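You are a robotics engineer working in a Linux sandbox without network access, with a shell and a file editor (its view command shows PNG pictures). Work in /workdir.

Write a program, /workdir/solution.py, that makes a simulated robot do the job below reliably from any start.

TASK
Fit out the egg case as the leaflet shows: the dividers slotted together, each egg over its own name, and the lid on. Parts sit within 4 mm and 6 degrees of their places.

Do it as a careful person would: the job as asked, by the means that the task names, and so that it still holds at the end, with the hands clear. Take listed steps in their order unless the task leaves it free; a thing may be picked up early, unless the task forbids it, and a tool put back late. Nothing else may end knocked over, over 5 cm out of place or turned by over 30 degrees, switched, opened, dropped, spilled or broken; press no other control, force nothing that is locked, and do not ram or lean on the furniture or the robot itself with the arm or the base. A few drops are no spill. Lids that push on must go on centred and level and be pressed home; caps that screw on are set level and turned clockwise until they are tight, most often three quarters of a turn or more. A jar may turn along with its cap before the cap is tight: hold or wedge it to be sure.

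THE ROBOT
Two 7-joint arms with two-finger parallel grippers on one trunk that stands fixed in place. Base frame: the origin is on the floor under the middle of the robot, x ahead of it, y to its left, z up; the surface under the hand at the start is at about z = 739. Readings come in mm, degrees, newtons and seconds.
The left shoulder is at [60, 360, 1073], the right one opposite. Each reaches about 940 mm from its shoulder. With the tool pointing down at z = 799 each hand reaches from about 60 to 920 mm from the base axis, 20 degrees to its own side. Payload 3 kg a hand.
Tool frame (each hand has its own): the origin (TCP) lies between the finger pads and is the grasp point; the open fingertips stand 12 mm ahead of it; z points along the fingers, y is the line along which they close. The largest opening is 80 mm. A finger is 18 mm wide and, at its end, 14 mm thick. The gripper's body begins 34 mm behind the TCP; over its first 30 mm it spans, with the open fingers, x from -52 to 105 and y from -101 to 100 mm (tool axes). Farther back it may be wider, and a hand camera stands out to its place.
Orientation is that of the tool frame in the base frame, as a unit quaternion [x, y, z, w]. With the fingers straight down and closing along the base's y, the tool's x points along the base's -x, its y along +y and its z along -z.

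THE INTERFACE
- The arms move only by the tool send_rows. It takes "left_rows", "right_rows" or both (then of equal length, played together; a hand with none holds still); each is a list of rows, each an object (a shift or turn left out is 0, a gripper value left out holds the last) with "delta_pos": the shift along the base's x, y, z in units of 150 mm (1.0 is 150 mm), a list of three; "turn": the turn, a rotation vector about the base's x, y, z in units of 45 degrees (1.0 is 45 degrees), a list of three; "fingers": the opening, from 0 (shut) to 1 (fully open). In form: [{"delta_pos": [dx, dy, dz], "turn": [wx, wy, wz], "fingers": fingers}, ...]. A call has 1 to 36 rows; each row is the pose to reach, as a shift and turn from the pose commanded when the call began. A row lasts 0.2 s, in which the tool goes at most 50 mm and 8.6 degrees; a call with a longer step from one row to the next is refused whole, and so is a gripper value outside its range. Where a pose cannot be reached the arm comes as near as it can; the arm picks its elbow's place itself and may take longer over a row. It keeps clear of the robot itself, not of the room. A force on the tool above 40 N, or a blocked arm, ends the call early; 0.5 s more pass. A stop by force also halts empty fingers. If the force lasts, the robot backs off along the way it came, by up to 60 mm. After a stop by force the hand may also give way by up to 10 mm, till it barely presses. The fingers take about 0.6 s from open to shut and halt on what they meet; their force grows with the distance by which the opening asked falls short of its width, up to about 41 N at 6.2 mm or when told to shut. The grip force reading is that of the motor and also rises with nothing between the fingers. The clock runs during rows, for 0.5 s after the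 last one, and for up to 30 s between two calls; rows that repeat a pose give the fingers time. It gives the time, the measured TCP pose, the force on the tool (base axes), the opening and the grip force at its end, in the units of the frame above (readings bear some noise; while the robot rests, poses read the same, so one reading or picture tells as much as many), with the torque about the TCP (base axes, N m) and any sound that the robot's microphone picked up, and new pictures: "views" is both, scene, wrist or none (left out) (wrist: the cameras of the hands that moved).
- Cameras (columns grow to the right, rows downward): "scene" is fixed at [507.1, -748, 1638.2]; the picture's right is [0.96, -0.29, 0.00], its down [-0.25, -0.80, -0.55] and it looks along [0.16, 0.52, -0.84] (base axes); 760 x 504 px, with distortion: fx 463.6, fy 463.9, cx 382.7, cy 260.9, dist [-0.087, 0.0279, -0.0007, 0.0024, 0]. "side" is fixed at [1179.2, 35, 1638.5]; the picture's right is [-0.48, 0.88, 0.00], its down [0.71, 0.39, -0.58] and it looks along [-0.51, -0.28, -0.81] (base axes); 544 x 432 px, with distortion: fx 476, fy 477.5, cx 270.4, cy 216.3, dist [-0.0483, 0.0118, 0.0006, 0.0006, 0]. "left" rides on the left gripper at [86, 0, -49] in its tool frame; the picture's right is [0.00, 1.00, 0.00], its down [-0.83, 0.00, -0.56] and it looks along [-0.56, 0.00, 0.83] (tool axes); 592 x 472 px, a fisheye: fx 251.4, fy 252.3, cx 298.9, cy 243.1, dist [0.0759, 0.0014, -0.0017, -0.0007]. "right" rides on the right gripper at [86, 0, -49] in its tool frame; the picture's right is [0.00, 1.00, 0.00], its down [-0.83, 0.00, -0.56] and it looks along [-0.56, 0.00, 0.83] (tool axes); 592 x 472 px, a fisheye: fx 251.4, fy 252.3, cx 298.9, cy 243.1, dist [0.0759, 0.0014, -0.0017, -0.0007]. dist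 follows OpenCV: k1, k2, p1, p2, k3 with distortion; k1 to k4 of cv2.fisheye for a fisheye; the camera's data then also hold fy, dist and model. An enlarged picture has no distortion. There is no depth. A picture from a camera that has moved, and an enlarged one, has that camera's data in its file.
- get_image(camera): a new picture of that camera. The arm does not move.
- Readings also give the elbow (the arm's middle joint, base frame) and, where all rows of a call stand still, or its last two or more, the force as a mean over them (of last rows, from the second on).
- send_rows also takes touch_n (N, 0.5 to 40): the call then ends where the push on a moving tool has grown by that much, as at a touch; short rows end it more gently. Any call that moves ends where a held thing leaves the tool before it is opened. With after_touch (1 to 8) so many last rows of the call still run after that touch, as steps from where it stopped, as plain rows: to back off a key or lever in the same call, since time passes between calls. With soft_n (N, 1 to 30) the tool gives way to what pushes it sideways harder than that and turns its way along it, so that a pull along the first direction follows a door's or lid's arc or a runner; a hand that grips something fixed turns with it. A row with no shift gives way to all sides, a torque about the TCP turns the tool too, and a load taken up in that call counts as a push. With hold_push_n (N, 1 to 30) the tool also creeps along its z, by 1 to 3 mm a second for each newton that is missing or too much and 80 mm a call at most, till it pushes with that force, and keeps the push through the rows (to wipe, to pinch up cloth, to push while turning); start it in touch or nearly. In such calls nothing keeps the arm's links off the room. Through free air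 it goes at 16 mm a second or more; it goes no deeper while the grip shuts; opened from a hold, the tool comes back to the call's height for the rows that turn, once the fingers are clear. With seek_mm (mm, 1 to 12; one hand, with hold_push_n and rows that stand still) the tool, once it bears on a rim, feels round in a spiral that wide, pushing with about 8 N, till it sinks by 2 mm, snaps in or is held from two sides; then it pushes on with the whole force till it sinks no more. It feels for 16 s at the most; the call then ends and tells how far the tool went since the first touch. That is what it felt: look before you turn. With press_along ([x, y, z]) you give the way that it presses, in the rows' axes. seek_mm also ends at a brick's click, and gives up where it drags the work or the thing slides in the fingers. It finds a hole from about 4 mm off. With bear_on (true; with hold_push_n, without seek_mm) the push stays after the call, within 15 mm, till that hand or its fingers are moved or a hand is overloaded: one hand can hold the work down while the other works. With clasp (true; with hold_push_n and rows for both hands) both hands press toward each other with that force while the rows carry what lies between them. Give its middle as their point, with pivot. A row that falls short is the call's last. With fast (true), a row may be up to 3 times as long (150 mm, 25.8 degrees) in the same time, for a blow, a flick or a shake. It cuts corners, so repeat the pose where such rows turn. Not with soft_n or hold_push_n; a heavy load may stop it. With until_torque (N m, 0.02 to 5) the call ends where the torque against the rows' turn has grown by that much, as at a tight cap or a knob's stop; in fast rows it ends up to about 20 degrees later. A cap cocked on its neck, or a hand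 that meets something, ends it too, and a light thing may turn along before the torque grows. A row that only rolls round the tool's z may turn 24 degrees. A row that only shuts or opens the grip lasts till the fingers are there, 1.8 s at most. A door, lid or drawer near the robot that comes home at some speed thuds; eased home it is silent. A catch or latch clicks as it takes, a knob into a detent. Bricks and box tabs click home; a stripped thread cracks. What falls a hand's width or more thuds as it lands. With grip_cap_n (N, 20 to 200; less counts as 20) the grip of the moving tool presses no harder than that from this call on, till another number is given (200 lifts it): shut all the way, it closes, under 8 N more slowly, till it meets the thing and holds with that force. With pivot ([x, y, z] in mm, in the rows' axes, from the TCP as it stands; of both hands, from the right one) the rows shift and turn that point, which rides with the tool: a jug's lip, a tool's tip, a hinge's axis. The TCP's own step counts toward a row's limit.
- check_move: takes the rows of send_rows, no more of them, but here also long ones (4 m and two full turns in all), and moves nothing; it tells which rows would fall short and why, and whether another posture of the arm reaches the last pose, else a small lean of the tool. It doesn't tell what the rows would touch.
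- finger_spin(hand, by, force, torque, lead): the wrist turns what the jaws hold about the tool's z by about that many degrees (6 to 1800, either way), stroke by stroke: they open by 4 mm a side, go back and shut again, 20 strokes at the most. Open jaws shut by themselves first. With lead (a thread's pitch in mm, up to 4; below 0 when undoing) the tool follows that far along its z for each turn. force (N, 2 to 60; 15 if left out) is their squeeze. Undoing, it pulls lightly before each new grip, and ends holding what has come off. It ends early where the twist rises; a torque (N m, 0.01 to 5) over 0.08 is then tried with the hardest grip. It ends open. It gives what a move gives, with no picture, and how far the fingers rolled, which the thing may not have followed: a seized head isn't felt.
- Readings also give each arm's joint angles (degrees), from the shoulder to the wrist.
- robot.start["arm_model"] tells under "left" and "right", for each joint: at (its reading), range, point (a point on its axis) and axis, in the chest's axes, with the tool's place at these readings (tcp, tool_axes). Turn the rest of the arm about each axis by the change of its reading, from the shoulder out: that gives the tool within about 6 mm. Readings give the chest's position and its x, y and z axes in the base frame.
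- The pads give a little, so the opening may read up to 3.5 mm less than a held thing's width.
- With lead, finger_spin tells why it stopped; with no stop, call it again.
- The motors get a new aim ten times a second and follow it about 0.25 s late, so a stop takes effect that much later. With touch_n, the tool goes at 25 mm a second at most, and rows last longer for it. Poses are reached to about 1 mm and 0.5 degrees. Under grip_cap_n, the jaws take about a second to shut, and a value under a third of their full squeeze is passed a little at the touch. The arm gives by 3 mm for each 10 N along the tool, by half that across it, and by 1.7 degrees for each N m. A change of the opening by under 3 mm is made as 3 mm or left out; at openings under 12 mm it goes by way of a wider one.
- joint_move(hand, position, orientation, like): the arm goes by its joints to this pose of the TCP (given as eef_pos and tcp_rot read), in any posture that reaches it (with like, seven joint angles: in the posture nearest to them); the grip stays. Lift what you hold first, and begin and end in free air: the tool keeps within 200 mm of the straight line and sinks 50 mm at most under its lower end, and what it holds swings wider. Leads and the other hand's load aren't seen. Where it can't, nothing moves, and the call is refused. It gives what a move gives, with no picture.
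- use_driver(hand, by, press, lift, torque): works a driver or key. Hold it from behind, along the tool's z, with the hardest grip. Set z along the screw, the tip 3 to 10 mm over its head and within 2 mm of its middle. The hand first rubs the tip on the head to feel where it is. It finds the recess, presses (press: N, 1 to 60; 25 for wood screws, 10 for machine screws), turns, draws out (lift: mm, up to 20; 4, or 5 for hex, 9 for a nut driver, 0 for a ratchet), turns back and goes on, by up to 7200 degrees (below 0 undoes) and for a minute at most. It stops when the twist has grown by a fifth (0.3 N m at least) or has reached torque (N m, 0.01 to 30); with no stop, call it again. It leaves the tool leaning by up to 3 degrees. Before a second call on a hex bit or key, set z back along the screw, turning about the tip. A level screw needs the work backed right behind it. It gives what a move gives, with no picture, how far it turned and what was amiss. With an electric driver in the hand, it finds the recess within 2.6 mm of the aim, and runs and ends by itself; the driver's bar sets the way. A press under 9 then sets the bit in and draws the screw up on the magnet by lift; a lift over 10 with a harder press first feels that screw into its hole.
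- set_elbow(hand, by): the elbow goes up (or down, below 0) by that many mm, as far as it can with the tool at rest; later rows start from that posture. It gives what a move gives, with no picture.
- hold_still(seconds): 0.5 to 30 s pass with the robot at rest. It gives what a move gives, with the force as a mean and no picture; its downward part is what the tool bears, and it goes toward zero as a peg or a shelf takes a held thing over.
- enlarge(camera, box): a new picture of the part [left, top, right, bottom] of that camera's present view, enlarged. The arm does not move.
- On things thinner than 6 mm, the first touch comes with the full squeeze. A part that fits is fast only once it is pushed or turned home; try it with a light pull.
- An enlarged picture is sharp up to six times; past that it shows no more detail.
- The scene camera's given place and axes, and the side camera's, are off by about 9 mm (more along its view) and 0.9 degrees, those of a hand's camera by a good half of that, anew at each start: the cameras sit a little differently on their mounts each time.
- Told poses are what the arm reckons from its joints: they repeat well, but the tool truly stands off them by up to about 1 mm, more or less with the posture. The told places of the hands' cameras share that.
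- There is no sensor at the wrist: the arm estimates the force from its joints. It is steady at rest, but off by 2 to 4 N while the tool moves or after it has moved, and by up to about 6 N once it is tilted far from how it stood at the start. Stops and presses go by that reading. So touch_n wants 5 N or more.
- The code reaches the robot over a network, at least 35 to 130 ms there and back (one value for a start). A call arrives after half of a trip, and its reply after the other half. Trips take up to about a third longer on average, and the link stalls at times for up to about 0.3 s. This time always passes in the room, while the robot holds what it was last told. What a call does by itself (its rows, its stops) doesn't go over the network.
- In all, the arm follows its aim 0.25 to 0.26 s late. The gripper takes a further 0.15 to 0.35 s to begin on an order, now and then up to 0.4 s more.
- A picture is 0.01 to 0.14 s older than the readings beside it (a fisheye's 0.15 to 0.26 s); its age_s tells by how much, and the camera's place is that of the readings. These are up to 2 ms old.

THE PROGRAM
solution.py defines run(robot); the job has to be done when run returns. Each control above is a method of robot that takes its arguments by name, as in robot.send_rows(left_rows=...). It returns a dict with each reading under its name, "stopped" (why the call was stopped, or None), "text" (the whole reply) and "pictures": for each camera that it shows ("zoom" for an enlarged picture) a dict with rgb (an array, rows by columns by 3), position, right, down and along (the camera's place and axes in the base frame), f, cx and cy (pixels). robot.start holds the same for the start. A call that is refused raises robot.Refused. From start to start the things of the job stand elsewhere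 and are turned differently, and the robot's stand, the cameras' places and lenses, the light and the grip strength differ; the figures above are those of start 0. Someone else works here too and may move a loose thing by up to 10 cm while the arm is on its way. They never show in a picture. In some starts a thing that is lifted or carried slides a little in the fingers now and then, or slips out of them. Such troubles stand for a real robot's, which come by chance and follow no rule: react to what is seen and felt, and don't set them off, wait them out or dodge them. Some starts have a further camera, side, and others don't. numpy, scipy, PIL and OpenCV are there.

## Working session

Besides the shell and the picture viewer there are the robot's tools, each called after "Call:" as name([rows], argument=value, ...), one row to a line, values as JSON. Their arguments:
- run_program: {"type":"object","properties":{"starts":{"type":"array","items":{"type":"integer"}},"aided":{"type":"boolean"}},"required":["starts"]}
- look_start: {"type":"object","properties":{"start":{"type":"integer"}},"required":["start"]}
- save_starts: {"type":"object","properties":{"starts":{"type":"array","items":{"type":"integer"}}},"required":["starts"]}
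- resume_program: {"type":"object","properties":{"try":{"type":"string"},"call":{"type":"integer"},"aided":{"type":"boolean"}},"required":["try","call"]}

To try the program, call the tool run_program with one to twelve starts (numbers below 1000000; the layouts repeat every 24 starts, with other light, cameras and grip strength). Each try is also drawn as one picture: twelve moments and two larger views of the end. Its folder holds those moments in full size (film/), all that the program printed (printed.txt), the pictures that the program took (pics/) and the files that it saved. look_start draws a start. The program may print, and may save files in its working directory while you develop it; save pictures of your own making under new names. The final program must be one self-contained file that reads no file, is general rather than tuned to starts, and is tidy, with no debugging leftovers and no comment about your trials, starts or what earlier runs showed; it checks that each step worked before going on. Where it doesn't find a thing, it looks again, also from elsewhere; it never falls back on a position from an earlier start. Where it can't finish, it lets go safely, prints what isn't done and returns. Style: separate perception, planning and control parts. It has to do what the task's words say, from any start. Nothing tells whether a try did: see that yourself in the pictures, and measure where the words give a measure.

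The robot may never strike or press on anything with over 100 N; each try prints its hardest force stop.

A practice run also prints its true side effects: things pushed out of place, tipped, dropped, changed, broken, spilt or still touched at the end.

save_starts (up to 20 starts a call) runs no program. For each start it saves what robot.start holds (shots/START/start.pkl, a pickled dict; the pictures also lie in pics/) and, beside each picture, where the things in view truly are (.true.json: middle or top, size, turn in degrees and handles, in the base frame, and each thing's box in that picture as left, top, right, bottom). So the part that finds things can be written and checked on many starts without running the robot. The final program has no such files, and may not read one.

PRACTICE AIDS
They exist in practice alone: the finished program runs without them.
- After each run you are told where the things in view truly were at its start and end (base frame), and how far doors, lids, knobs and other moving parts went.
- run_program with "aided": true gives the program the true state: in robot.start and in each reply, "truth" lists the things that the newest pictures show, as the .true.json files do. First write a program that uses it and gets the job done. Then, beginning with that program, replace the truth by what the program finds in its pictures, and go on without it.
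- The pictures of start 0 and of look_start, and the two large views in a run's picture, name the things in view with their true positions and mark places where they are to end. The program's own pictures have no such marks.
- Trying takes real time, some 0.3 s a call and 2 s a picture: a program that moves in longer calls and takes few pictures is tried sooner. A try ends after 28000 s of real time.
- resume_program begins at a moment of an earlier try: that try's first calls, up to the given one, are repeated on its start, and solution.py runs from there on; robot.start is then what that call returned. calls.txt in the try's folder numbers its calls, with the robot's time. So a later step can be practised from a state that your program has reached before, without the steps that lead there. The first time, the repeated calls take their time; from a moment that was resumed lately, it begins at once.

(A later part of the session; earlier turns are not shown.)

```bash
cd /workdir && cat src/00_geometry.py src/10_shapes.py
```

```text
"""Fit out the egg case: long divider, short dividers, back row, front row, lid.

The file has five parts: geometry, the shapes of the things, perception,
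planning and control; the job at the end strings them together.
Lengths are in mm, angles in degrees and poses are 4 x 4 matrices.
"""
import collections
import functools
import itertools

import cv2
import numpy as np
from scipy import ndimage
from scipy.optimize import linear_sum_assignment
from scipy.spatial import ConvexHull
from scipy.spatial.transform import Rotation

# =============================================================================
# Geometry
# =============================================================================

X, Y, Z = np.eye(3)


def frame(position=(0, 0, 0), turn=(0, 0, 0)):
    """The pose with this position and this rotation vector."""
    pose = np.eye(4)
    pose[:3, :3] = cv2.Rodrigues(np.radians(np.asarray(turn, float)))[0]
    pose[:3, 3] = position
    return pose


def inverse(pose):
    result = np.eye(4)
    result[:3, :3] = pose[:3, :3].T
    result[:3, 3] = -pose[:3, 3] @ pose[:3, :3]
    return result


def apply(pose, points):
    return np.asarray(points, float) @ pose[:3, :3].T + pose[:3, 3]


def apply_each(poses, points):
    """The points as each of a stack of poses places them."""
    return points @ poses[..., :3, :3].swapaxes(-1, -2) + poses[..., None, :3, 3]


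def standing(x, y, height, yaw):
    """A stack of upright poses."""
    x, y, angle = np.broadcast_arrays(x, y, np.radians(yaw))
    poses = np.tile(frame(height * Z), (*x.shape, 1, 1))
    poses[..., 0, 0] = poses[..., 1, 1] = np.cos(angle)
    poses[..., 1, 0], poses[..., 0, 1] = np.sin(angle), -np.sin(angle)
    poses[..., 0, 3], poses[..., 1, 3] = x, y
    return poses


def shifted(pose, shift):
    return frame(shift) @ pose


def turn_of(pose):
    return Rotation.from_matrix(pose[:3, :3]).as_rotvec(degrees=True)


def yaw_of(pose):
    return np.degrees(np.arctan2(pose[1, 0], pose[0, 0]))


def tilt_of(pose):
    return np.degrees(np.arccos(np.clip(pose[2, 2], -1, 1)))


def levelled(pose, height):
    """The upright pose at this height with the same x, y and yaw."""
    return frame((pose[0, 3], pose[1, 3], height), yaw_of(pose) * Z)


def step_between(start, end):
    """The shift and the turn, in the outer axes, that lead from start to end."""
    return end[:3, 3] - start[:3, 3], turn_of(end @ inverse(start))


def stepped(pose, shift, turn):
    """The pose after a shift and a turn about its own origin, in the outer axes."""
    result = frame(turn=turn) @ pose
    result[:3, 3] = pose[:3, 3] + shift
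    return result


def length(vectors):
    return np.linalg.norm(vectors, axis=-1)


def unit(vectors):
    return vectors / (length(vectors)[..., None] + 1e-12)


def wrapped(angle):
    return (angle + 180) % 360 - 180


def circle(count):
    """Unit vectors spread evenly round the z axis."""
    angles = np.arange(count) * 2 * np.pi / count
    return np.stack([np.cos(angles), np.sin(angles), 0 * angles], axis=1)


# =============================================================================
# Shapes. A thing's origin is the middle of its foot; x is its long way and,
# for the case and the eggs, -y is the side from which the names are read.
# =============================================================================

CASE_OUT, CASE_IN = (111.0, 59.0), (102.0, 50.0)  # half sizes
CASE_FLOOR, CASE_RIM = 8.0, 56.0
CELL_PITCH = 52.0
DIVIDER_HEIGHT, DIVIDER_THICKNESS = 24.0, 4.0
RACK_TOP = 8.0
RACK_SLOTS = (60.0, 20.0, -20.0, -60.0)  # the long divider's first
BOX_RADIUS, BOX_HEIGHT = 21.0, 15.0
LID_LIP, LID_TOP, LID_GLASS, LID_BAR = 7.0, 15.0, 11.5, 20.0
KNOB_RADIUS, KNOB_FOOT, KNOB_TOP = 11.0, 24.0, 34.0
FINGERTIP = 12.0

# Half lengths of the eggs in the leaflet's order: back row, then front row.
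EGG_SIZES = {"thrush": 13.5, "dove": 15.5, "plover": 20.0, "rook": 19.0,
             "kestrel": 18.5, "grebe": 18.0, "nightjar": 16.0, "starling": 15.0}
CELLS = np.array([(column * CELL_PITCH, row * CELL_PITCH, CASE_FLOOR)
                  for row in (0.5, -0.5) for column in (-1.5, -0.5, 0.5, 1.5)])
DOTS = CELLS + 14.0 * Y  # each name has a dot in its egg's colour

DARKER, EITHER, BRIGHTER = -1, 0, 1  # how the picture looks beyond an edge


def block(xs, ys, zs):
    return np.array(list(itertools.product(xs, ys, zs)), float)


def drum(radius, low, high, count=16):
    return np.vstack([circle(count) * radius + low * Z, circle(count) * radius + high * Z])


def edge_rows(points, tangents, outwards, beyond):
    """Pieces of edge, one a row: middle, half piece, outward direction, contrast."""
    rows = np.empty((len(points), 10))
    rows[:, :3], rows[:, 3:6], rows[:, 6:9], rows[:, 9] = points, tangents, outwards, beyond
    return rows


def line(start, end, outward, beyond=EITHER, piece=8.0):
    start, end = np.array(start, float), np.array(end, float)
    count = max(2, int(length(end - start) / piece))
    shares = (np.arange(count)[:, None] + 1) / (count + 1)
    return edge_rows(start + shares * (end - start), (end - start) / (2 * count + 2),
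                     outward, beyond)


def rectangle(half_x, half_y, height, beyond=EITHER):
    sides = []
    for sign in (-1, 1):
        x, y = sign * half_x, sign * half_y
        sides += [line((x, -half_y, height), (x, half_y, height), sign * X, beyond, 6.0),
                  line((-half_x, y, height), (half_x, y, height), sign * Y, beyond, 9.0)]
    return np.vstack(sides)


def ring(centre, radius, count, beyond=EITHER):
    outwards = circle(count)
    return edge_rows(centre + radius * outwards, np.cross(Z, outwards) * radius * 0.08,
                     outwards, beyond)


def outline(points, eye, count, beyond=EITHER):
    """Evenly spread pieces of the outline of a convex body as seen from the eye."""
    ahead = unit(points.mean(axis=0) - eye)
    across = unit(np.cross(ahead, np.eye(3)[np.argmin(np.abs(ahead))]))
    plane = np.array([across, np.cross(ahead, across)])
    seen = (points - eye) @ plane.T / ((points - eye) @ ahead)[:, None]
    corners = ConvexHull(seen).vertices
    following = np.roll(corners, -1)
    sides = seen[following] - seen[corners]
    way = np.concatenate([[0], np.cumsum(length(sides))])
    wanted = (np.arange(count) + 0.5) / count * way[-1]
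    side = np.searchsorted(way, wanted) - 1
    share = ((wanted - way[side]) / length(sides[side]))[:, None]
    middles = points[corners[side]] * (1 - share) + points[following[side]] * share
    tangents = unit(sides[side] @ plane)
    piece = way[-1] * length(middles[0] - eye) / count
    return edge_rows(middles, tangents * piece * 0.4, np.cross(tangents, ahead), beyond)


class Shape:
    """A union of convex solids, each given by its corners, and the edges it shows."""

    def __init__(self, solids, edges=(), rim=()):
        self.solids = solids
        self.corners = np.vstack(solids)
        self.faces = [np.unique(ConvexHull(solid).equations.round(6), axis=0)
                      for solid in solids]
        self.fixed_edges = np.vstack([np.empty((0, 10)), *edges])
        self.rim = np.vstack([np.empty((0, 10)), *rim])
        known = np.vstack([self.fixed_edges, self.rim])
        self.from_above = known[length(known[:, 3:5]) > 2]  # the long level edges
        self.middle = (self.corners.min(axis=0) + self.corners.max(axis=0)) / 2
        self.radius = length(self.corners - self.middle).max()

    def passages(self, starts, rays, margin):
        """Where rays enter and leave each solid, grown by the margin, as multiples of the ray."""
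        for faces in self.faces:
            rate = rays @ faces[:, :3].T + 1e-9
            crossing = (margin - faces[:, 3] - starts @ faces[:, :3].T) / rate
            yield (np.where(rate < 0, crossing, -np.inf).max(axis=1),
                   np.where(rate > 0, crossing, np.inf).min(axis=1))

    def hides(self, eye, points, margin):
        """Which points lie behind the shape as seen from the eye."""
        return np.any([np.maximum(enters, 0) < np.minimum(leaves, 1)
                       for enters, leaves in self.passages(eye, points - eye, margin)], axis=0)

    def overlap(self, pose, points, margin):
        """How far the points must rise to lie above the shape; below 0 if they may sink."""
        near = length(points[:, :2] - apply(pose, self.middle)[:2]) < self.radius + 2 * margin
        if not near.any():
            return -np.inf
        passages = self.passages(apply(inverse(pose), points[near]), pose[2, :3], margin)
        return max(leaves[enters < leaves].max(initial=-np.inf) for enters, leaves in passages)

    def wireframe(self):
        """Points along the edges and across the faces, closer together on small solids."""
        points = []
        for solid in self.solids:
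            spacing = np.clip(length(np.ptp(solid, axis=0)) / 25, 1.5, 7.0)
            sides = {pair for triangle in ConvexHull(solid).simplices
                     for pair in itertools.combinations(sorted(triangle), 2)}
            dense = np.vstack([np.linspace(solid[a], solid[b],
                                           int(length(solid[a] - solid[b]) / spacing) + 2)
                               for a, b in sides])
            kept = np.unique(np.rint(dense / spacing), axis=0, return_index=True)[1]
            points += [solid, dense[kept]]
        return np.vstack(points)

    def edges(self, eye):
        return self.fixed_edges[~self.hides(eye, self.fixed_edges[:, :3], -0.45)]


class CaseShape(Shape):
    def __init__(self):
        (out_x, out_y), (in_x, in_y) = CASE_OUT, CASE_IN
        solids = [block((-out_x, out_x), (-out_y, out_y), (0, CASE_FLOOR))]
        for sign in (-1, 1):
            solids += [block((sign * in_x, sign * out_x), (-out_y, out_y), (0, CASE_RIM)),
                       block((-out_x, out_x), (sign * in_y, sign * out_y), (0, CASE_RIM))]
        super().__init__(solids, [rectangle(in_x, in_y, CASE_FLOOR, DARKER),
                                  rectangle(in_x + 0.2, in_y + 0.2, CASE_RIM - 0.2),
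                                  rectangle(out_x - 0.2, out_y - 0.2, 0.3, BRIGHTER),
                                  *(ring(dot, 4.9, 10) for dot in DOTS)],
                         [rectangle(out_x - 0.2, out_y - 0.2, CASE_RIM - 0.3)])

    def edges(self, eye):
        return np.vstack([super().edges(eye), against_table(self.rim, eye)])


def against_table(top_edges, eye):
    """Top edges of a dark thing: where the side below is turned away, the table shows."""
    edges = top_edges.copy()
    edges[np.sum((eye - edges[:, :3]) * edges[:, 6:9], axis=1) < 0, 9] = BRIGHTER
    return edges


class DividerShape(Shape):
    """A board with slots to half its height, open at the top or at the bottom."""

    def __init__(self, half_length, slots, slots_up):
        self.half_length = half_length
        half, top = DIVIDER_THICKNESS / 2, DIVIDER_HEIGHT
        mouth, back = (top, 0.0) if slots_up else (0.0, top)
        opens = Z if slots_up else -Z
        cuts = [-half_length, *(x + side for x in slots for side in (-2.5, 2.5)), half_length]
        bars = [(-half_length, half_length, back, -opens)]
        bars += [(low, high, mouth, opens) for low, high in zip(cuts[::2], cuts[1::2])]
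        solids, edges = [], []
        for low, high, z, outward in bars:
            solids.append(block((low, high), (-half, half), (z, top / 2 if z == back else back)))
            for x, side in ((low, -X), (high, X)):
                edges.append(line((x, -half, z), (x, half, z), side + outward, piece=1.0))
                edges += [line((x, y, z), (x, y, top / 2), side, piece=4.0) for y in (-half, half)]
            edges += [line((low, y, z), (high, y, z), y * Y + outward) for y in (-half, half)]
        super().__init__(solids, edges)

    def edges(self, eye):
        return self.fixed_edges[~self.hides(eye, self.fixed_edges[:, :3], -0.02)]


class EggShape(Shape):
    """An egg fixed on cotton in a round black box that has a label in front."""

    def __init__(self, half_length):
        self.half_length, self.half_width = half_length, 0.74 * half_length
        self.centre = (12.0 + 0.92 * self.half_width) * Z
        self.shell = self.ovoid(31, 40)
        self.box = drum(BOX_RADIUS - 0.2, 1.0, BOX_HEIGHT - 0.6, 48)
        self.egg_alone = Shape([self.ovoid(9, 12)])
        self.box_alone = Shape([drum(BOX_RADIUS, 0, BOX_HEIGHT)])
        super().__init__([self.ovoid(7, 8), *self.box_alone.solids])
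        self.cotton = ring(15.3 * Z, 19.4, 48, DARKER)
        self.from_above = np.vstack([self.cotton[::2], ring(0 * Z, BOX_RADIUS, 24, BRIGHTER),
                                     ring(BOX_HEIGHT * Z, BOX_RADIUS + 1, 24, BRIGHTER)])
        sine, cosine = np.sin(np.radians(50.4)), np.cos(np.radians(50.4))
        self.label = np.vstack([
            line((s * 21.2 * sine, -21.2 * cosine, 3), (s * 21.2 * sine, -21.2 * cosine, 12),
                 (s * cosine, sine, 0), DARKER, 1.0) for s in (-1, 1)])

    def ovoid(self, rings, count):
        along = np.linspace(0, np.pi, rings)[:, None]
        girth = self.half_width * np.sin(along) * (1 - 0.11 * np.cos(along))
        around = circle(count)
        points = np.broadcast_arrays(self.half_length * np.cos(along),
                                     girth * around[:, 0], girth * around[:, 1])
        return np.stack(points, axis=-1).reshape(-1, 3) + self.centre

    def edges(self, eye):
        radial = unit(self.label[:, :3] * (1, 1, 0))
        facing = np.sum(unit(eye - self.label[:, :3]) * radial, axis=1) > 0.15
        below = [outline(self.box, eye, 48, BRIGHTER), self.label[facing]]
        if unit(eye - BOX_HEIGHT * Z)[2] > 0.15:
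            below.append(self.cotton)
        below = np.vstack(below)
        shell = outline(self.shell, eye, 56)
        return np.vstack([shell[shell[:, 2] > BOX_HEIGHT + 1],
                          below[~self.egg_alone.hides(eye, below[:, :3], 1.0)]])


class LidShape(Shape):
    def __init__(self):
        out_x, out_y = CASE_OUT
        in_x, in_y = out_x - LID_BAR, out_y - LID_BAR
        solids = [drum(KNOB_RADIUS, LID_GLASS, KNOB_TOP)]
        for sign in (-1, 1):
            solids += [block((sign * in_x, sign * out_x), (-out_y, out_y), (LID_LIP, LID_TOP)),
                       block((-out_x, out_x), (sign * in_y, sign * out_y), (LID_LIP, LID_TOP))]
        super().__init__(solids, [rectangle(in_x + 0.2, in_y + 0.2, LID_TOP - 0.2),
                                  rectangle(out_x - 0.1, out_y - 0.1, LID_LIP + 0.3, BRIGHTER)],
                         [rectangle(out_x - 0.2, out_y - 0.2, LID_TOP - 0.3)])
        self.knob = np.vstack([drum(KNOB_RADIUS, KNOB_FOOT, KNOB_TOP - 2.5, 32),
                               drum(KNOB_RADIUS - 0.7, KNOB_FOOT, KNOB_TOP - 0.8, 32),
                               drum(KNOB_RADIUS - 2.5, KNOB_FOOT, KNOB_TOP, 32)])

    def edges(self, eye):
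        fixed = self.fixed_edges[~self.hides(eye, self.fixed_edges[:, :3], -0.25)]
        beside = np.sum(unit(eye - fixed[:, :3]) * fixed[:, 6:9], axis=1) > 0.1
        rim = against_table(self.rim, eye)
        return np.vstack([fixed[beside | (fixed[:, 9] == EITHER)], outline(self.knob, eye, 32),
                          rim[~self.hides(eye, rim[:, :3], -0.45)]])


class HandShape(Shape):
    """The gripper in its tool frame, at one opening."""

    def __init__(self, opening):
        fingers, bulk, edges = [], [], []
        for sign in (-1, 1):
            def ys(*offsets):
                return [sign * (opening / 2 + offset) for offset in offsets]
            face, root, seam, back = ys(0, 8.3, 9.5, 14.5)
            fingers += [
                np.vstack([block((-8.75, 8.75), (face, back), (-5.4, 9.0)),
                           block((-5.5, 5.5), (face, back), (FINGERTIP,))]),
                np.vstack([block((-9, 9), ys(8.3, 16), (-5.4,)),
                           block((-10.5, 10.5), ys(18, 26.3), (-22,))]),
                block((-10.5, 10.5), ys(12, 26.3), (-22, -34))]
            edges += [line((8.75, seam, -5.4), (8.75, seam, 8), sign * Y, BRIGHTER, 1.0),
                      line((-8.75, root, -5.6), (8.75, root, -5.6), sign * Y, BRIGHTER, 1.5),
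                      line((-8.75, face, -5.4), (-8.75, root, -5.6), -Z, BRIGHTER, 1.0),
                      line((7.3, face, 10.8), (7.3, seam, 10.9), Z, BRIGHTER, 1.0)]
            bulk.append(np.vstack([fingers[-3], fingers[-1]]))
        body = [np.vstack([block((-17, 17), (-98, 98), (-34,)),
                           block((-22, 22), (-104, 104), (-44, -110))]),
                block((-53, -22), (-19, 19), (-43, -82)),
                block((76, 118), (-18, 18), (-44, -84))]
        super().__init__(bulk + body, edges)
        self.in_view = Shape(fingers + body[:1])

    def edges(self, eye):
        return self.fixed_edges


@functools.lru_cache(maxsize=None)
def hand_shape(opening):
    return HandShape(opening)


CASE, LID = CaseShape(), LidShape()
RACK = Shape([block((-95, 95), (-75, 75), (0, RACK_TOP)),
              block((-82, 82), (52, 68), (0, 17)), block((-40, 40), (-68, 28), (0, 17))],
             [rectangle(95, 75, RACK_TOP)])
LEAFLET = Shape([np.vstack([block((-210, 210), (-96, 96), (0,)),
                            block((-210, 210), (43,), (265,))])],
                [line((-210, -96, 2), (210, -96, 2), -Y, DARKER, 40.0),
                 *(line((210 * sign, -96, 2), (210 * sign, 10, 202), sign * X, DARKER, 33.0)
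                   for sign in (-1, 1))])
LONG_DIVIDER = DividerShape(101.5, (-CELL_PITCH, 0, CELL_PITCH), slots_up=True)
SHORT_DIVIDER = DividerShape(49.0, (0,), slots_up=False)
EGGS = {name: EggShape(size) for name, size in EGG_SIZES.items()}
```

```bash
cd /workdir && cat src/20_vision.py src/25_search.py src/30_bench.py
```

```text
# =============================================================================
# Perception: pictures, and fitting shapes to their edges
# =============================================================================

# The told axes of a hand's camera in the tool frame, as columns.
CAMERA_AXES = Rotation.from_matrix(
    [[0, -0.827, -0.5622], [1, 0, 0], [0, -0.5622, 0.827]]).as_matrix()


def told_camera_pose(picture):
    pose = frame(picture["position"])
    axes = np.column_stack([picture["right"], picture["down"], picture["along"]])
    pose[:3, :3] = Rotation.from_matrix(axes).as_matrix()
    return pose


class Lens:
    """Maps points in a camera's axes to the pixels of one of its pictures."""

    def __init__(self, picture):
        self.focal = np.array([picture["f"], picture.get("fy", picture["f"])], float)
        self.centre = np.array([picture["cx"], picture["cy"]], float)
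        self.model, self.dist = picture.get("model"), picture.get("dist")
        self.size = np.array(picture["rgb"].shape[1::-1])

    def project(self, points):
        across, depth = points[..., :2], points[..., 2:]
        if self.model == "fisheye":
            radius = length(across)[..., None] + 1e-9
            angle = np.arctan2(radius, depth)
            flat = across / radius * angle * np.polyval([*self.dist[::-1], 1], angle ** 2)
        else:
            flat = across / np.maximum(depth, 1e-3)
            if self.model == "radial":
                k1, k2, p1, p2 = self.dist[:4]
                square = np.minimum(np.sum(flat ** 2, axis=-1, keepdims=True), 4.0)
                skew = np.array([p2, p1])
                flat = (flat * (1 + k1 * square + k2 * square ** 2 + 2 * (flat @ skew)[..., None])
                        + square * skew)
        return flat * self.focal + self.centre

    def shows(self, points, border=3):
        pixels = self.project(points)
        inside = np.all((pixels > border) & (pixels < self.size - 1 - border), axis=-1)
        return inside & (unit(points)[..., 2] > 0.45)


class View:
    """A picture, the pose of its camera and what of the robot stands in the way."""

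    def __init__(self, picture, pose, tool=None, screens=()):
        self.image = picture["rgb"].astype(np.float32)
        self.lens = Lens(picture)
        self.pose, self.tool, self.screens = pose, tool, list(screens)

    def project(self, points):
        return self.lens.project(apply(inverse(self.pose), points))

    def sample(self, pixels):
        """The colours at these pixels, in an array of any shape."""
        grid = pixels.reshape(-1, pixels.shape[-2], 2).astype(np.float32)
        colours = cv2.remap(self.image, grid, None, cv2.INTER_LINEAR,
                            borderMode=cv2.BORDER_REPLICATE)
        return colours.reshape(*pixels.shape[:-1], 3)

    def sees(self, points, screens=()):
        """Which of the points are in the picture and behind none of the (shape, pose) pairs."""
        seen = self.lens.shows(apply(inverse(self.pose), points))
        for shape, pose in [*self.screens, *screens]:
            back = inverse(pose)
            seen[seen] = ~shape.hides(apply(back, self.pose[:3, 3]), apply(back, points[seen]), 1.0)
        return seen


class EdgeScan:
    """How strongly a picture changes across the expected edges of one shape.

    `place` maps the parameters being fitted to the shape's pose in the camera's
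    axes. Each edge piece gets a profile of STEPS steps to either side of it.
    """
    STEPS = 32

    def __init__(self, view, edges, place, values, spread):
        pose = place(values)
        points = edges[:, :3]

        def pixels_of(at, shift=0.0):
            return view.lens.project(apply(at, points + shift))

        pixels = pixels_of(pose)
        along = pixels_of(pose, edges[:, 3:6]) - pixels
        normals = unit(along)[:, ::-1] * (1, -1)
        outward = np.sum((pixels_of(pose, 0.3 * edges[:, 6:9]) - pixels) * normals, axis=1)
        normals *= np.where(outward < 0, -1, 1)[:, None]
        slopes = np.column_stack([
            np.sum((pixels_of(place(values + 0.01 * axis)) - pixels) * normals, axis=1) / 0.01
            for axis in np.eye(len(values))])
        step = np.maximum(0.3, 2.2 * length(slopes * spread) / self.STEPS)
        offsets = np.arange(-self.STEPS, self.STEPS + 1) * step[:, None]
        strip = pixels[:, None] + offsets[..., None] * normals[:, None]
        colours = np.mean([view.sample(strip + share * along[:, None])
                           for share in np.linspace(-1, 1, 7)], axis=0)
        blur = max(0.7, 0.8 / np.median(step))
        change = ndimage.gaussian_filter1d(colours, blur, axis=1, order=1, mode="nearest")
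        level = ndimage.gaussian_filter1d(colours.mean(axis=2), 20, axis=1, mode="nearest")
        change *= (np.maximum(3.5 / step[:, None], 2.5 * blur) / (level + 15))[..., None]
        bright = change.mean(axis=2)
        strength = np.hypot(bright, 1.5 * length(change - bright[..., None]))
        self.strength = np.where(bright * edges[:, 9:] < -0.02, 0.15 * strength, strength)
        self.slopes = slopes / step[:, None]
        per_mm = view.lens.focal[0] / length(apply(pose, points))
        self.noise = np.hypot(0.4, 0.15 * per_mm) / step


def edge_peaks(strength):
    """Worth (0 to 1) and exact place of the local maxima along each profile."""
    left, middle, right = strength[:, :-2], strength[:, 1:-1], strength[:, 2:]
    strongest = ndimage.maximum_filter1d(middle, 15, axis=1)
    peak = (middle >= left) & (middle > right) & (middle > 0.4 * strongest)
    worth = np.where(peak, middle ** 2 / (middle ** 2 + 0.1 ** 2), 0.0)
    worth *= 0.75 + 0.25 * np.minimum(middle / 0.5, 1.0)
    offset = np.where(peak, 0.5 * (left - right) / np.minimum(left - 2 * middle + right, -1e-9), 0)
    return worth, np.arange(middle.shape[1]) - middle.shape[1] // 2 + offset


def best_shift(worth, slopes, noise, spread):
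    """The change of the parameters that lays most edges on peaks, by an annealed search."""
    random = np.random.default_rng(0)
    tries = random.normal(size=(1500, len(spread))) * spread
    rows, middle = np.arange(len(worth)), worth.shape[1] // 2
    gaps = np.arange(-12, 13)
    around = np.lib.stride_tricks.sliding_window_view(np.pad(worth, ((0, 0), (12, 12))), 25, axis=1)
    stiffness = slopes.T @ slopes / len(slopes)
    for width in (5.0, 4.0, 3.0, 2.2, 1.6, 1.2, 0.9, 0.7):
        widths = np.hypot(width, noise)[:, None, None]
        field = (around * np.exp(-0.5 * (gaps / widths) ** 2)).max(axis=2)
        field[:, [0, -1]] = 0
        places = np.clip(np.rint(tries @ slopes.T).astype(int) + middle, 0, 2 * middle)
        scores = field[rows, places].mean(axis=1) - 0.004 * np.sum((tries / spread) ** 2, axis=1)
        best = tries[np.argsort(-scores)[:40]]
        scatter = np.linalg.inv(stiffness * len(spread) / width ** 2 + np.diag(6 / spread ** 2))
        jitter = random.multivariate_normal(0 * spread, scatter, 800)
        tries = np.vstack([best, np.repeat(best, 20, axis=0) + jitter])
    return best[0]


def fit_edges(sightings, spread):
    """Fit parameters, expected within `spread` of zero, to edges in pictures.

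    `sightings(values)` lists (view, edges, place). Returns the values and the
    share of the edges that were found where these values put them.
    """
    spread = np.array(spread, float)
    values, quality = np.zeros(len(spread)), 0.0
    for scale in (1.0, 0.25, 0.05):
        scans = [EdgeScan(view, edges, place, values, spread * scale)
                 for view, edges, place in sightings(values) if len(edges)]
        if sum(len(scan.noise) for scan in scans) < 12:
            return values, 0.0
        worth, places = edge_peaks(np.vstack([scan.strength for scan in scans]))
        slopes = np.vstack([scan.slopes for scan in scans])
        noise = np.concatenate([scan.noise for scan in scans])
        shift = best_shift(worth, slopes, noise, spread * scale) if scale > 0.1 else 0 * spread
        noise, rows = np.hypot(noise, 0.4), np.arange(len(worth))
        for _ in range(6):
            misses = (places - (slopes @ shift)[:, None]) / noise[:, None]
            support = worth * np.exp(-misses ** 2 / 8)
            chosen = support.argmax(axis=1)
            weighted = slopes.T * support[rows, chosen] / noise ** 2
            shift = np.linalg.solve(weighted @ slopes + np.diag(4 / spread ** 2),
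                                    weighted @ places[rows, chosen] - 4 * values / spread ** 2)
        values, quality = values + shift, support[rows, chosen].mean()
    return values, quality


def fit_pose(shape, guess, views, spread, screens=(), axes=None):
    """The pose near the guess at which the shape fits the views, and the fit's quality.

    `spread` gives the doubt in x, y, z and in the turns about them, in the frame
    `axes` (by default that of the guess); 0 holds that part of the pose.
    """
    axes = guess if axes is None else axes
    spread = np.array(spread, float)
    free, rest = np.eye(6)[spread > 0], inverse(axes) @ guess

    def pose_at(values):
        change = values @ free
        return axes @ frame(change[:3], change[3:]) @ rest

    def sightings(values):
        pose = pose_at(values)
        for view in views:
            edges = shape.edges(apply(inverse(pose), view.pose[:3, 3]))
            yield (view, edges[view.sees(apply(pose, edges[:, :3]), screens)],
                   lambda at, back=inverse(view.pose): back @ pose_at(at))

    values, quality = fit_edges(sightings, spread[spread > 0])
    return pose_at(values), quality


def fit_mount(mount, finger_view, opening, case_views, case):
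    """Where a hand's camera truly sits in the tool frame, and where the empty case stands.

    The pads tie the camera to the tool; the case, seen from several poses of the
    hand, gives its direction.
    """
    pads = hand_shape(opening).fixed_edges

    def mount_at(values):
        return frame(values[:3], values[3:6]) @ mount

    def case_at(values):
        return case @ frame(values[6:9], values[9] * Z)

    def fit_pads(shift):
        offset = np.r_[shift, 0, 0, 0]
        sighting = (finger_view, pads, lambda at: inverse(mount_at(at + offset)))
        values, quality = fit_edges(lambda _: [sighting], (4, 4, 4, 0.4, 0.1, 0.4))
        return values + offset, quality

    def all_seen(values):
        yield finger_view, pads, lambda at: inverse(mount_at(at))
        for view in case_views:
            view.pose = view.tool @ mount_at(values)
            edges = CASE.edges(apply(inverse(case_at(values)), view.pose[:3, 3]))
            yield (view, edges[view.sees(apply(case_at(values), edges[:, :3]))],
                   lambda at, tool=view.tool: inverse(tool @ mount_at(at)) @ case_at(at))

    values, pad_quality = max(map(fit_pads, block((-4, 4), (-3, 3), (-5, 5))), key=lambda f: f[1])
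    mount = mount_at(values)
    case_views[0].pose = case_views[0].tool @ mount
    case, quality = fit_pose(CASE, case, case_views[:1], (8, 8, 8, 0, 0, 3))
    for doubt in (1.5, 0.8, 0.4):
        values, quality = fit_edges(all_seen, doubt * np.repeat((0.4, 0.6, 2, 0.6), (3, 3, 3, 1)))
        mount, case = mount_at(values), case_at(values)
    return mount, case, min(quality, pad_quality)

# =============================================================================
# Perception: searching the table
# =============================================================================

class PlanView:
    """The edges in some views, laid out on level planes as if seen from straight above."""
    CORNER, SIZE, CELL, DIRECTIONS = np.array([340.0, -780.0]), (230, 390), 4.0, 24

    def __init__(self, views, table):
        self.views, self.table, self.layers = views, table, {}

    def brightening(self, view, height):
        """For each direction, how clearly the view gets brighter that way near each cell."""
        cells = np.moveaxis(np.mgrid[:2 * self.SIZE[0], :2 * self.SIZE[1], :1], 0, -1)[:, :, 0]
        points = cells * self.CELL / 2 + (*self.CORNER, self.table + height)
        plan = cv2.GaussianBlur(np.log(view.sample(view.project(points)) + 15), None, 0.7)
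        along_x, along_y = np.gradient(plan, axis=(0, 1))
        slopes = along_x + 1j * along_y
        slope = np.take_along_axis(slopes, np.abs(slopes).argmax(axis=2)[..., None], 2)[..., 0]
        clear, heading = np.abs(slope) ** 2 / (np.abs(slope) ** 2 + 0.035 ** 2), np.angle(slope)
        angles = np.arange(self.DIRECTIONS, dtype=np.float32) * 2 * np.pi / self.DIRECTIONS
        answers = (clear * np.exp(14 * (np.cos(heading - angle) - 1)) for angle in angles)
        return [cv2.GaussianBlur(cv2.dilate(each, None), None, 1.0)[::2, ::2] for each in answers]

    def layer(self, height):
        if height not in self.layers:
            self.layers[height] = np.max([self.brightening(view, height) for view in self.views], 0)
        return self.layers[height]

    def match(self, edges, yaw):
        """How well level edges, turned by the yaw, fit with their origin at each cell."""
        turned = frame(turn=yaw * Z)
        cells = np.rint(apply(turned, edges[:, :3]) / self.CELL).astype(int)
        outward = apply(turned, edges[:, 6:9])
        ways = np.rint(np.arctan2(outward[:, 1], outward[:, 0]) / (2 * np.pi) * self.DIRECTIONS)
        pad = np.abs(cells[:, :2]).max() + 1
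        total = np.zeros(np.add(self.SIZE, 2 * pad), np.float32)
        for (x, y, z), way, beyond in zip(cells, ways.astype(int), edges[:, 9]):
            layer = self.layer(z // 2 * 2 * self.CELL)
            brighter = layer[way % self.DIRECTIONS]
            darker = layer[(way + self.DIRECTIONS // 2) % self.DIRECTIONS]
            total[pad - x:-pad - x, pad - y:-pad - y] += (
                brighter if beyond > 0 else darker if beyond < 0 else np.maximum(brighter, darker))
        return total[pad:-pad, pad:-pad] / len(edges)

    def candidates(self, edges, yaws, count, apart):
        """The best (score, pose) pairs for a thing that stands on the table."""
        scores = np.array([self.match(edges, yaw) for yaw in yaws])
        best = scores.max(axis=0)
        peaks = np.argwhere(best == ndimage.maximum_filter(best, int(2 * apart / self.CELL) | 1))
        peaks = sorted(map(tuple, peaks), key=lambda cell: -best[cell])[:count]
        return [(best[cell], frame((*(self.CORNER + self.CELL * np.array(cell)), self.table),
                                   yaws[scores[(..., *cell)].argmax()] * Z)) for cell in peaks]


def filled_rack_edges():
    edges = [RACK.from_above]
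    for shape, y in zip((LONG_DIVIDER, *3 * [SHORT_DIVIDER]), RACK_SLOTS):
        top = shape.from_above[shape.from_above[:, 2] > 0]
        edges.append(top + np.r_[0, y, RACK_TOP, np.zeros(7)])
    return np.vstack(edges)


def likely_poses(shape, plans, count):
    """The poses, best first, at which the plans suggest that a shape stands."""
    edges, yaws = shape.from_above, np.arange(-180, 0, 3)
    if isinstance(shape, EggShape):
        yaws = [0]
    elif shape is RACK:
        edges, yaws = filled_rack_edges(), np.arange(-180, 180, 4)
    elif shape is LEAFLET:
        edges = shape.fixed_edges
    found = [each for plan in plans for each in plan.candidates(edges, yaws, count, 20)]
    poses = []
    for _, pose in sorted(found, key=lambda each: -each[0]):
        if all(length(pose[:2, 3] - other[:2, 3]) > 20 for other in poses):
            poses.append(pose)
    return poses[:count]


def colour_at(view, points):
    return np.median(view.sample(view.project(points)), axis=0)


def tint(view, points, whites):
    """A colour, judged against white nearby and counting hue more than brightness."""
    ratio = np.log((colour_at(view, points) + 4) / (colour_at(view, whites) + 4))
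    return ratio - 0.6 * ratio.mean()


def facing(view, pose):
    """Directions round an egg's box, in its own frame, that face the camera."""
    eye = apply(inverse(pose), view.pose[:3, 3])
    return circle(48)[circle(48) @ unit(eye * (1, 1, 0)) > 0.35]


def egg_tint(view, pose):
    crown = 25 * Z + np.vstack([circle(12) * radius for radius in (2, 4, 6)])
    return tint(view, apply(pose, crown), apply(pose, BOX_HEIGHT * Z + 17 * facing(view, pose)))


def dot_tints(view, case):
    return np.array([tint(view, apply(case, dot + 2 * circle(8)), apply(case, dot + 8 * circle(16)))
                     for dot in DOTS])


def label_agreement(view, pose):
    """The share of the box's near side that is light or dark as this pose would have it."""
    around = facing(view, pose)
    cotton = colour_at(view, apply(pose, BOX_HEIGHT * Z + 17 * around)).mean()
    wall = BOX_RADIUS * around[:, None] + np.linspace(4, 11, 5)[:, None] * Z
    light = np.median(view.sample(view.project(apply(pose, wall))).mean(axis=2), axis=1)
    return np.mean((light > 0.7 * cotton) == (around[:, 1] < -0.64))


def fit_egg(shape, place, view, screens):
    """The pose and fit quality of an egg that stands about there, turned any way."""
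    fits = [fit_pose(shape, place @ frame(turn=yaw * Z), [view], (3, 3, 0, 0, 0, 15), screens)
            for yaw in range(0, 360, 45)]
    return max(fits, key=lambda fit: fit[1] + 0.5 * label_agreement(view, fit[0]))

# =============================================================================
# Perception: what is known to stand where
# =============================================================================

class Thing:
    def __init__(self, name, shape, seats=()):
        self.name, self.shape = name, shape
        self.seats = list(seats)  # its possible places, in the frame of the case
        self.pose = None          # unknown until it has been seen
        self.home = None          # the rack or the case, while it stands in one
        self.tint = None          # an egg's colour

    @property
    def is_egg(self):
        return isinstance(self.shape, EggShape)

    @property
    def is_divider(self):
        return isinstance(self.shape, DividerShape)


class Bench:
    """The things of the job. `parts` lists those to be fitted, in the order of work."""

    def __init__(self):
        self.table = None    # its height
        self.outline = None  # round the part of the table that is known to bear things
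        self.case, self.rack = Thing("case", CASE), Thing("rack", RACK)
        self.leaflet = Thing("leaflet", LEAFLET)
        self.dividers = [Thing("long divider", LONG_DIVIDER, [frame(CASE_FLOOR * Z)])]
        for name, x in (("middle", 0), ("left", -CELL_PITCH), ("right", CELL_PITCH)):
            seats = [frame((x, 0, CASE_FLOOR), yaw * Z) for yaw in (90, -90)]
            self.dividers.append(Thing(name + " short divider", SHORT_DIVIDER, seats))
        self.eggs = [Thing(name + " egg", shape, [frame(cell)])
                     for (name, shape), cell in zip(EGGS.items(), CELLS)]
        self.lid = Thing("lid", LID, [frame((CASE_RIM - LID_LIP) * Z)])
        # Within a row the middle eggs go first, the smaller one ahead: that leaves
        # the fingers most room.
        eggs = sorted(self.eggs, key=lambda egg: (
            -egg.seats[0][1, 3], abs(egg.seats[0][0, 3]), egg.shape.half_length))
        self.parts = [*self.dividers, *eggs, self.lid]
        self.things = [self.case, self.rack, self.leaflet, *self.parts]

    def others(self, *left_out):
        """The (shape, pose) pairs of everything that has been seen, but for these."""
        return [(thing.shape, thing.pose) for thing in self.things
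                if thing.pose is not None and thing not in left_out]

    def contents(self, holder):
        return [part for part in self.parts if part.home is holder]

    def update(self, thing, pose):
        """Note a thing's new pose; what stands in it goes along."""
        for part in self.contents(thing):
            part.pose = pose @ inverse(thing.pose) @ part.pose
        thing.pose = pose

    def misfit(self, part):
        """How far a part is from its place in the case, in mm and in degrees."""
        steps = [step_between(self.case.pose @ seat @ frame(part.shape.middle),
                              part.pose @ frame(part.shape.middle)) for seat in part.seats]
        shift, turn = min(steps, key=lambda step: length(step[1]))
        return length(shift), length(turn)
```

```bash
cd /workdir && cat src/40_reach.py src/45_grasps.py src/50_planner.py
```

```text
# =============================================================================
# Planning: what an arm reaches
# =============================================================================

DOWN = frame(turn=180 * Y)  # fingers down, camera toward the robot


def tool_pose(position, yaw=0.0, lean=(0, 0, 0)):
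    """The tool pointing down, turned by the yaw and then leaned by a rotation vector."""
    return frame(position, lean) @ frame(turn=yaw * Z) @ DOWN


def lean_of(tool):
    return unit(np.cross(tool[:3, 2], Z)) * (180 - tilt_of(tool))


class Reach:
    """The limits of one arm, taken from the robot's own model of it."""

    def __init__(self, start, side):
        model = start["arm_model"][side]
        joints = np.array(model["point"], float)
        shoulder, elbow, wrist = joints[1], joints[3], joints[5]
        fingers = np.array(model["tool_axes"][2], float)
        self.shoulder = shoulder + start["chest position"]
        self.upper_arm, self.forearm = length(elbow - shoulder), length(wrist - elbow)
        self.hand = (model["tcp"] - wrist) @ fingers
        self.crank = length(model["tcp"] - wrist - self.hand * fingers)
        low, high = model["range"][6]
        self.easy_twist = -(low + high) / 2 * np.sign(model["axis"][6] @ fingers)
        self.twist_range = (high - low) / 2

    def bearing(self, tools):
        away = tools[..., :3, 3] - self.shoulder
        return np.degrees(np.arctan2(away[..., 1], away[..., 0]))

    def twist(self, tools):
        """How far the last joint stands from the middle of its range."""
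        upright = tools @ DOWN
        yaw = np.arctan2(upright[..., 1, 0] - upright[..., 0, 1],
                         upright[..., 0, 0] + upright[..., 1, 1])
        return wrapped(np.degrees(yaw) - self.bearing(tools) - self.easy_twist)

    def yaw(self, tools):
        """The tool's yaw, counted on past half a turn the way the wrist has to go."""
        return self.bearing(tools) + self.easy_twist + self.twist(tools)

    def slack(self, tools):
        """How much further the arm could stretch at each pose; below 0 if it can't get there."""
        fingers = tools[..., :3, 2]
        flange = tools[..., :3, 3] - self.hand * fingers - self.shoulder
        wrist = flange - self.crank * unit(np.cross(fingers, np.cross(flange, fingers)))
        span = length(wrist)
        at_wrist = (span ** 2 + self.forearm ** 2 - self.upper_arm ** 2) / (2 * span * self.forearm)
        bend = np.degrees(np.arccos(np.sum(unit(wrist) * fingers, axis=-1))
                          - np.arccos(np.clip(at_wrist, -1, 1)))
        in_range = (0 < bend) & (bend < 150) & (abs(self.twist(tools)) < self.twist_range - 15)
        return np.where(in_range, self.upper_arm + self.forearm - span, -100.0)

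    def strain(self, tools, least_slack=4.0):
        """A cost that grows toward the arm's limits and is endless beyond them."""
        slack = self.slack(tools)
        cost = 150 / (abs(slack) + 3) + 3 * (self.twist(tools) / 150) ** 4
        return np.where(slack > least_slack, cost, np.inf)

# =============================================================================
# Planning: grasps and clearances
# =============================================================================

# `tool` is the tool's pose in the thing's frame, `width` what lies between the pads.
Grasp = collections.namedtuple("Grasp", "tool width cost")
APPROACH_GAP, RELEASE_GAP = 8.0, 3.0  # how much wider than the thing the fingers stand


def grasp_at(point, width, yaw, pitch=0, roll=0, depth=0.0, cost=0.0):
    """The grasp that has a point of the thing `depth` ahead of the TCP, between the pads.

    The pitch leans the hand away from its camera, the roll toward one finger.
    """
    on_pad = depth * np.array([-0.5 * np.sin(np.radians(pitch)), 0, 1])
    tool = (frame(point, yaw * Z) @ frame(turn=roll * X) @ frame(turn=pitch * Y)
            @ DOWN @ frame(-on_pad))
    return Grasp(tool, width, cost + abs(pitch) / 10)


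def egg_grasps(shape):
    for yaw, pitch in itertools.product((0, 180), (-15, 0, 15, 30, 45)):
        yield grasp_at(shape.centre, 2 * shape.half_length, yaw + 90, pitch, depth=8)
        for roll in (-12, -6, 0, 6, 12):
            yield grasp_at(shape.centre, 2 * shape.half_width, yaw, pitch, roll, depth=8)


def box_grasps():
    for yaw, pitch in itertools.product(range(0, 360, 15), (0, 20, 35, 45)):
        yield grasp_at(9 * Z, 2 * BOX_RADIUS, yaw, pitch, depth=5.5, cost=-3)


def divider_grasps(shape):
    """Grasps beside the slots; the camera should look down on the end on its side."""
    places = (26, 72) if shape is LONG_DIVIDER else (17,)
    for place, sign, yaw, pitch, height in itertools.product(
            places, (-1, 1), (0, 180), (0, 12, 24), (22, 26)):
        toward_camera = sign * np.cos(np.radians(yaw)) < 0
        end_in_view = shape.half_length - (place if toward_camera else -place) < 85
        yield grasp_at((sign * place, 0, height), DIVIDER_THICKNESS, yaw, pitch,
                       cost=place / 10 + (height - 22) / 2 + pitch / 6 + 8 * (not end_in_view))


def lid_grasps():
    for yaw, pitch in itertools.product(range(0, 360, 15), (0, 15, 30, 40, 48)):
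        yield grasp_at((KNOB_FOOT + 4) * Z, 2 * KNOB_RADIUS, yaw, pitch,
                       depth=max(0, pitch - 30) / 3, cost=2 * abs(np.cos(np.radians(yaw))))


def case_grasps():
    end, side = np.add(CASE_OUT, CASE_IN) / 2
    walls = [((x, y * side), 0) for x in (-CELL_PITCH, 0, CELL_PITCH) for y in (-1, 1)]
    walls += [((x * end, 0), 90) for x in (-1, 1)]
    for (place, along), yaw, pitch in itertools.product(walls, (0, 180), (0, 15, 30)):
        yield grasp_at((*place, CASE_RIM - 3), CASE_OUT[0] - CASE_IN[0], along + yaw, pitch,
                       cost=length(place) / 20)


@functools.lru_cache(maxsize=None)
def grasps_of(shape):
    if isinstance(shape, EggShape):
        own_box = [(shape.box_alone, np.eye(4))]
        return [grasp for grasp in egg_grasps(shape)
                if hand_overlap(grasp.tool, grasp.width, own_box, 0.5) < 0] + [*box_grasps()]
    if isinstance(shape, DividerShape):
        return list(divider_grasps(shape))
    return list(lid_grasps() if shape is LID else case_grasps())


def overlap(points, obstacles, margin):
    """How far the points must rise to be clear of all the (shape, pose) pairs."""
    return max((shape.overlap(pose, points, margin + 10 * (shape is LEAFLET))
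                for shape, pose in obstacles), default=-np.inf)


def hand_overlap(tool, opening, obstacles, margin):
    return overlap(apply(tool, hand_shape(round(opening)).wireframe), obstacles, margin)


def way_in(tool):
    """The direction nearest to straight up in which the pads slide off what they held."""
    up = Z - tool[2, 1] * tool[:3, 1]
    return up / up[2]


class FloorPlan:
    """How far each spot of the table is from the nearest thing, and whether it bears."""
    CORNER, SIZE, CELL = np.array([200.0, -900.0]), (600, 900), 2.0

    def __init__(self, bench, *left_out):
        free = np.ones(self.SIZE, np.uint8)
        for shape, pose in bench.others(*left_out):
            self.fill(free, apply(pose, shape.corners))
        beyond = self.fill(np.ones(self.SIZE, np.uint8), bench.outline)
        self.room, self.overhang = (self.CELL * cv2.distanceTransform(mask, cv2.DIST_L2, 5)
                                    for mask in (free, beyond))

    def cells(self, points):
        cells = np.rint((points[..., :2] - self.CORNER) / self.CELL).astype(np.int32)
        return np.clip(cells, 0, np.subtract(self.SIZE, 1), dtype=np.int32)

    def fill(self, mask, points):
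        return cv2.fillConvexPoly(mask, cv2.convexHull(self.cells(points)[:, ::-1].copy()), 0)

    def under(self, layer, shape, poses):
        """The values of a layer under a shape, for each of a stack of poses."""
        half = shape.corners[:, :2].max(axis=0)
        foot = block(*(np.linspace(-size, size, int(size / 7)) for size in half), (0,))
        if isinstance(shape, EggShape):
            foot = BOX_RADIUS * circle(12)
        cells = self.cells(apply_each(poses, foot))
        return layer[cells[..., 0], cells[..., 1]]

# =============================================================================
# Planning: which hand takes a thing, by which grasp and to where
# =============================================================================

# `goal` is the thing's pose at the release: in the frame of the case for a
# fitting, in the base frame for a move over the table.
Move = collections.namedtuple("Move", "side grasp goal")
Seating = collections.namedtuple("Seating", "grasp seat cost")
RELAY_COST, SHIFT_COST = 12.0, 25.0
FITTING_SLACK = 12.0


class Planner:
    def __init__(self, bench, reaches):
        self.bench, self.reaches = bench, reaches
        self.seatings = functools.lru_cache(maxsize=None)(self.find_seatings)

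    def find_seatings(self, part):
        """The grasps that get a part into the case, each with the lowest pose it allows.

        Walls and dividers leave the fingers no room beside an egg, so an egg is let
        go above its place. Of the grasps, those with the least fall are kept.
        """
        earlier = self.bench.parts[:self.bench.parts.index(part)]
        inside = [(CASE, np.eye(4))] + [(each.shape, each.seats[0]) for each in earlier]
        fixed = [pair for pair in inside if not isinstance(pair[0], EggShape)]
        found = []
        for grasp, seat in itertools.product(grasps_of(part.shape), part.seats):
            tool, opening = seat @ grasp.tool, grasp.width + RELEASE_GAP
            fall = max(0.0, hand_overlap(tool, opening, fixed, 0.8 if part.is_egg else 1.5),
                       hand_overlap(tool, grasp.width, inside[len(fixed):], 0.5))
            found.append((fall, Seating(grasp, shifted(seat, fall * Z), grasp.cost + fall)))
        allowed = min(fall for fall, _ in found) + 6 * part.is_egg
        return [seating for fall, seating in found if fall <= allowed]

    def has_room(self, thing, pose, grasp):
        """Whether the open hand fits round the thing if that stands at this pose."""
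        tool = pose @ grasp.tool
        hand = apply(tool, hand_shape(round(grasp.width + APPROACH_GAP)).wireframe)
        body = hand[(hand - tool[:3, 3]) @ tool[:3, 2] < -30]
        return (hand[:, 2].min() > self.bench.table + 1
                and overlap(hand, self.bench.others(thing), 1.5) < 0
                and overlap(body, [(thing.shape, pose)], 1.5) < 0)

    def fittings(self, part, poses, case):
        """The costs of taking a part from each pose into the case, by (side, seating)."""
        for (side, reach), seating in itertools.product(self.reaches.items(), self.seatings(part)):
            tool = seating.grasp.tool
            putting = seating.cost + reach.strain(case @ seating.seat @ tool, FITTING_SLACK)
            yield reach.strain(poses @ tool), putting, Move(side, seating.grasp, seating.seat)

    def fitting(self, part, pose):
        """The best move that takes a part from a pose straight into the case, if there is one."""
        options = [(taking + putting, move)
                   for taking, putting, move in self.fittings(part, pose, self.bench.case.pose)]
        return next((move for cost, move in sorted(options, key=lambda option: option[0])
                     if cost < np.inf and self.has_room(part, pose, move.grasp)), None)

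    def carries(self, thing, spots):
        """The costs of taking a thing to each spot, by (side, grasp)."""
        options = []
        for (side, reach), grasp in itertools.product(self.reaches.items(), grasps_of(thing.shape)):
            taking = grasp.cost + reach.strain(thing.pose @ grasp.tool)
            if taking < np.inf and self.has_room(thing, thing.pose, grasp):
                options.append((taking + reach.strain(spots @ grasp.tool), side, grasp))
        return options

    def best_carry(self, thing, spots, spot_costs, suits=lambda spot: True):
        """The cheapest move to one of the spots that has room and suits, with its cost."""
        options = self.carries(thing, spots)
        costs = np.array([cost for cost, _, _ in options]).reshape(-1, len(spots)) + spot_costs
        for _ in range(400):
            if not np.any(costs < np.inf):
                break
            option, spot = np.unravel_index(costs.argmin(), costs.shape)
            _, side, grasp = options[option]
            if not self.has_room(thing, spots[spot], grasp):
                costs[option, spot] = np.inf
            elif not suits(spots[spot]):
                costs[:, spot] = np.inf
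            else:
                return Move(side, grasp, spots[spot]), costs[option, spot]
        return None, np.inf

    def spots_round(self, thing, span, step, turns):
        shifts = np.arange(-span, span + 1, step)
        changes = block(shifts, shifts, turns)
        x, y, yaw = (changes + (*thing.pose[:2, 3], yaw_of(thing.pose))).T
        return standing(x, y, self.bench.table, yaw), changes

    def relay(self, part):
        """A move that sets a part down where some hand can take it on into the case."""
        plan = FloorPlan(self.bench, part)
        spots, changes = self.spots_round(part, 480, 20, np.arange(-180, 180, 30))
        room = plan.under(plan.room, part.shape, spots).min(axis=1)
        free = (room > 10) & (plan.under(plan.overhang, part.shape, spots).max(axis=1) < 1)
        spots, changes, room = spots[free], changes[free], room[free]
        if not len(spots):
            return None
        onward = np.min([taking + putting for taking, putting, _
                         in self.fittings(part, spots, self.bench.case.pose)], axis=0)
        costs = onward + 100 / room + length(changes) / 100
        return self.best_carry(part, spots, costs, lambda spot: self.fitting(part, spot))[0]

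    def work_at(self, spots, parts):
        """What it would cost to fit the parts with the case at each of the spots."""
        total = 0.0
        for part in parts:
            costs = [putting + (taking if part.is_divider else min(taking, RELAY_COST))
                     for taking, putting, _ in self.fittings(part, part.pose, spots)]
            best = np.min(costs, axis=0)
            # Later parts may wait for the case to be moved once more.
            total = total + (best if part is parts[0] else np.minimum(best, 3 * SHIFT_COST))
        return total

    def case_shift(self, parts, only_if_needed):
        """A slide of the case to where the parts are easier to fit, if that is worth it."""
        case = self.bench.case
        staying = self.work_at(case.pose, parts[:1] if only_if_needed else parts)
        if only_if_needed and staying < np.inf:
            return None
        plan = FloorPlan(self.bench, case, *self.bench.contents(case))
        spots, changes = self.spots_round(case, 240, 12, np.arange(-27, 28, 9))
        room_now = plan.under(plan.room, CASE, case.pose).min()
        borne = plan.under(plan.overhang, CASE, spots).max(axis=1) < 20
        spots, changes = spots[borne], changes[borne]
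        for share in np.linspace(1, 0.1, 10):
            x, y, yaw = (share * changes + (*case.pose[:2, 3], yaw_of(case.pose))).T
            room = plan.under(plan.room, CASE, standing(x, y, 0, yaw)).min(axis=1)
            free = room >= (12 if share == 1 else min(8, room_now - 2))
            spots, changes = spots[free], changes[free]
        if not len(spots):
            return None
        loose = np.array([part.pose[:3, 3] for part in parts if part.is_egg]).reshape(-1, 3)
        beside = np.abs(apply_each(np.linalg.inv(spots), loose)[..., :2]) - CASE_OUT
        crowding = np.sum(np.maximum(0, 70 - length(np.maximum(beside, 0))), axis=1) / 4
        costs = self.work_at(spots, parts) + crowding + length(changes) / 15 + SHIFT_COST
        move, cost = self.best_carry(case, spots, costs)
        return move if cost < staying else None
```

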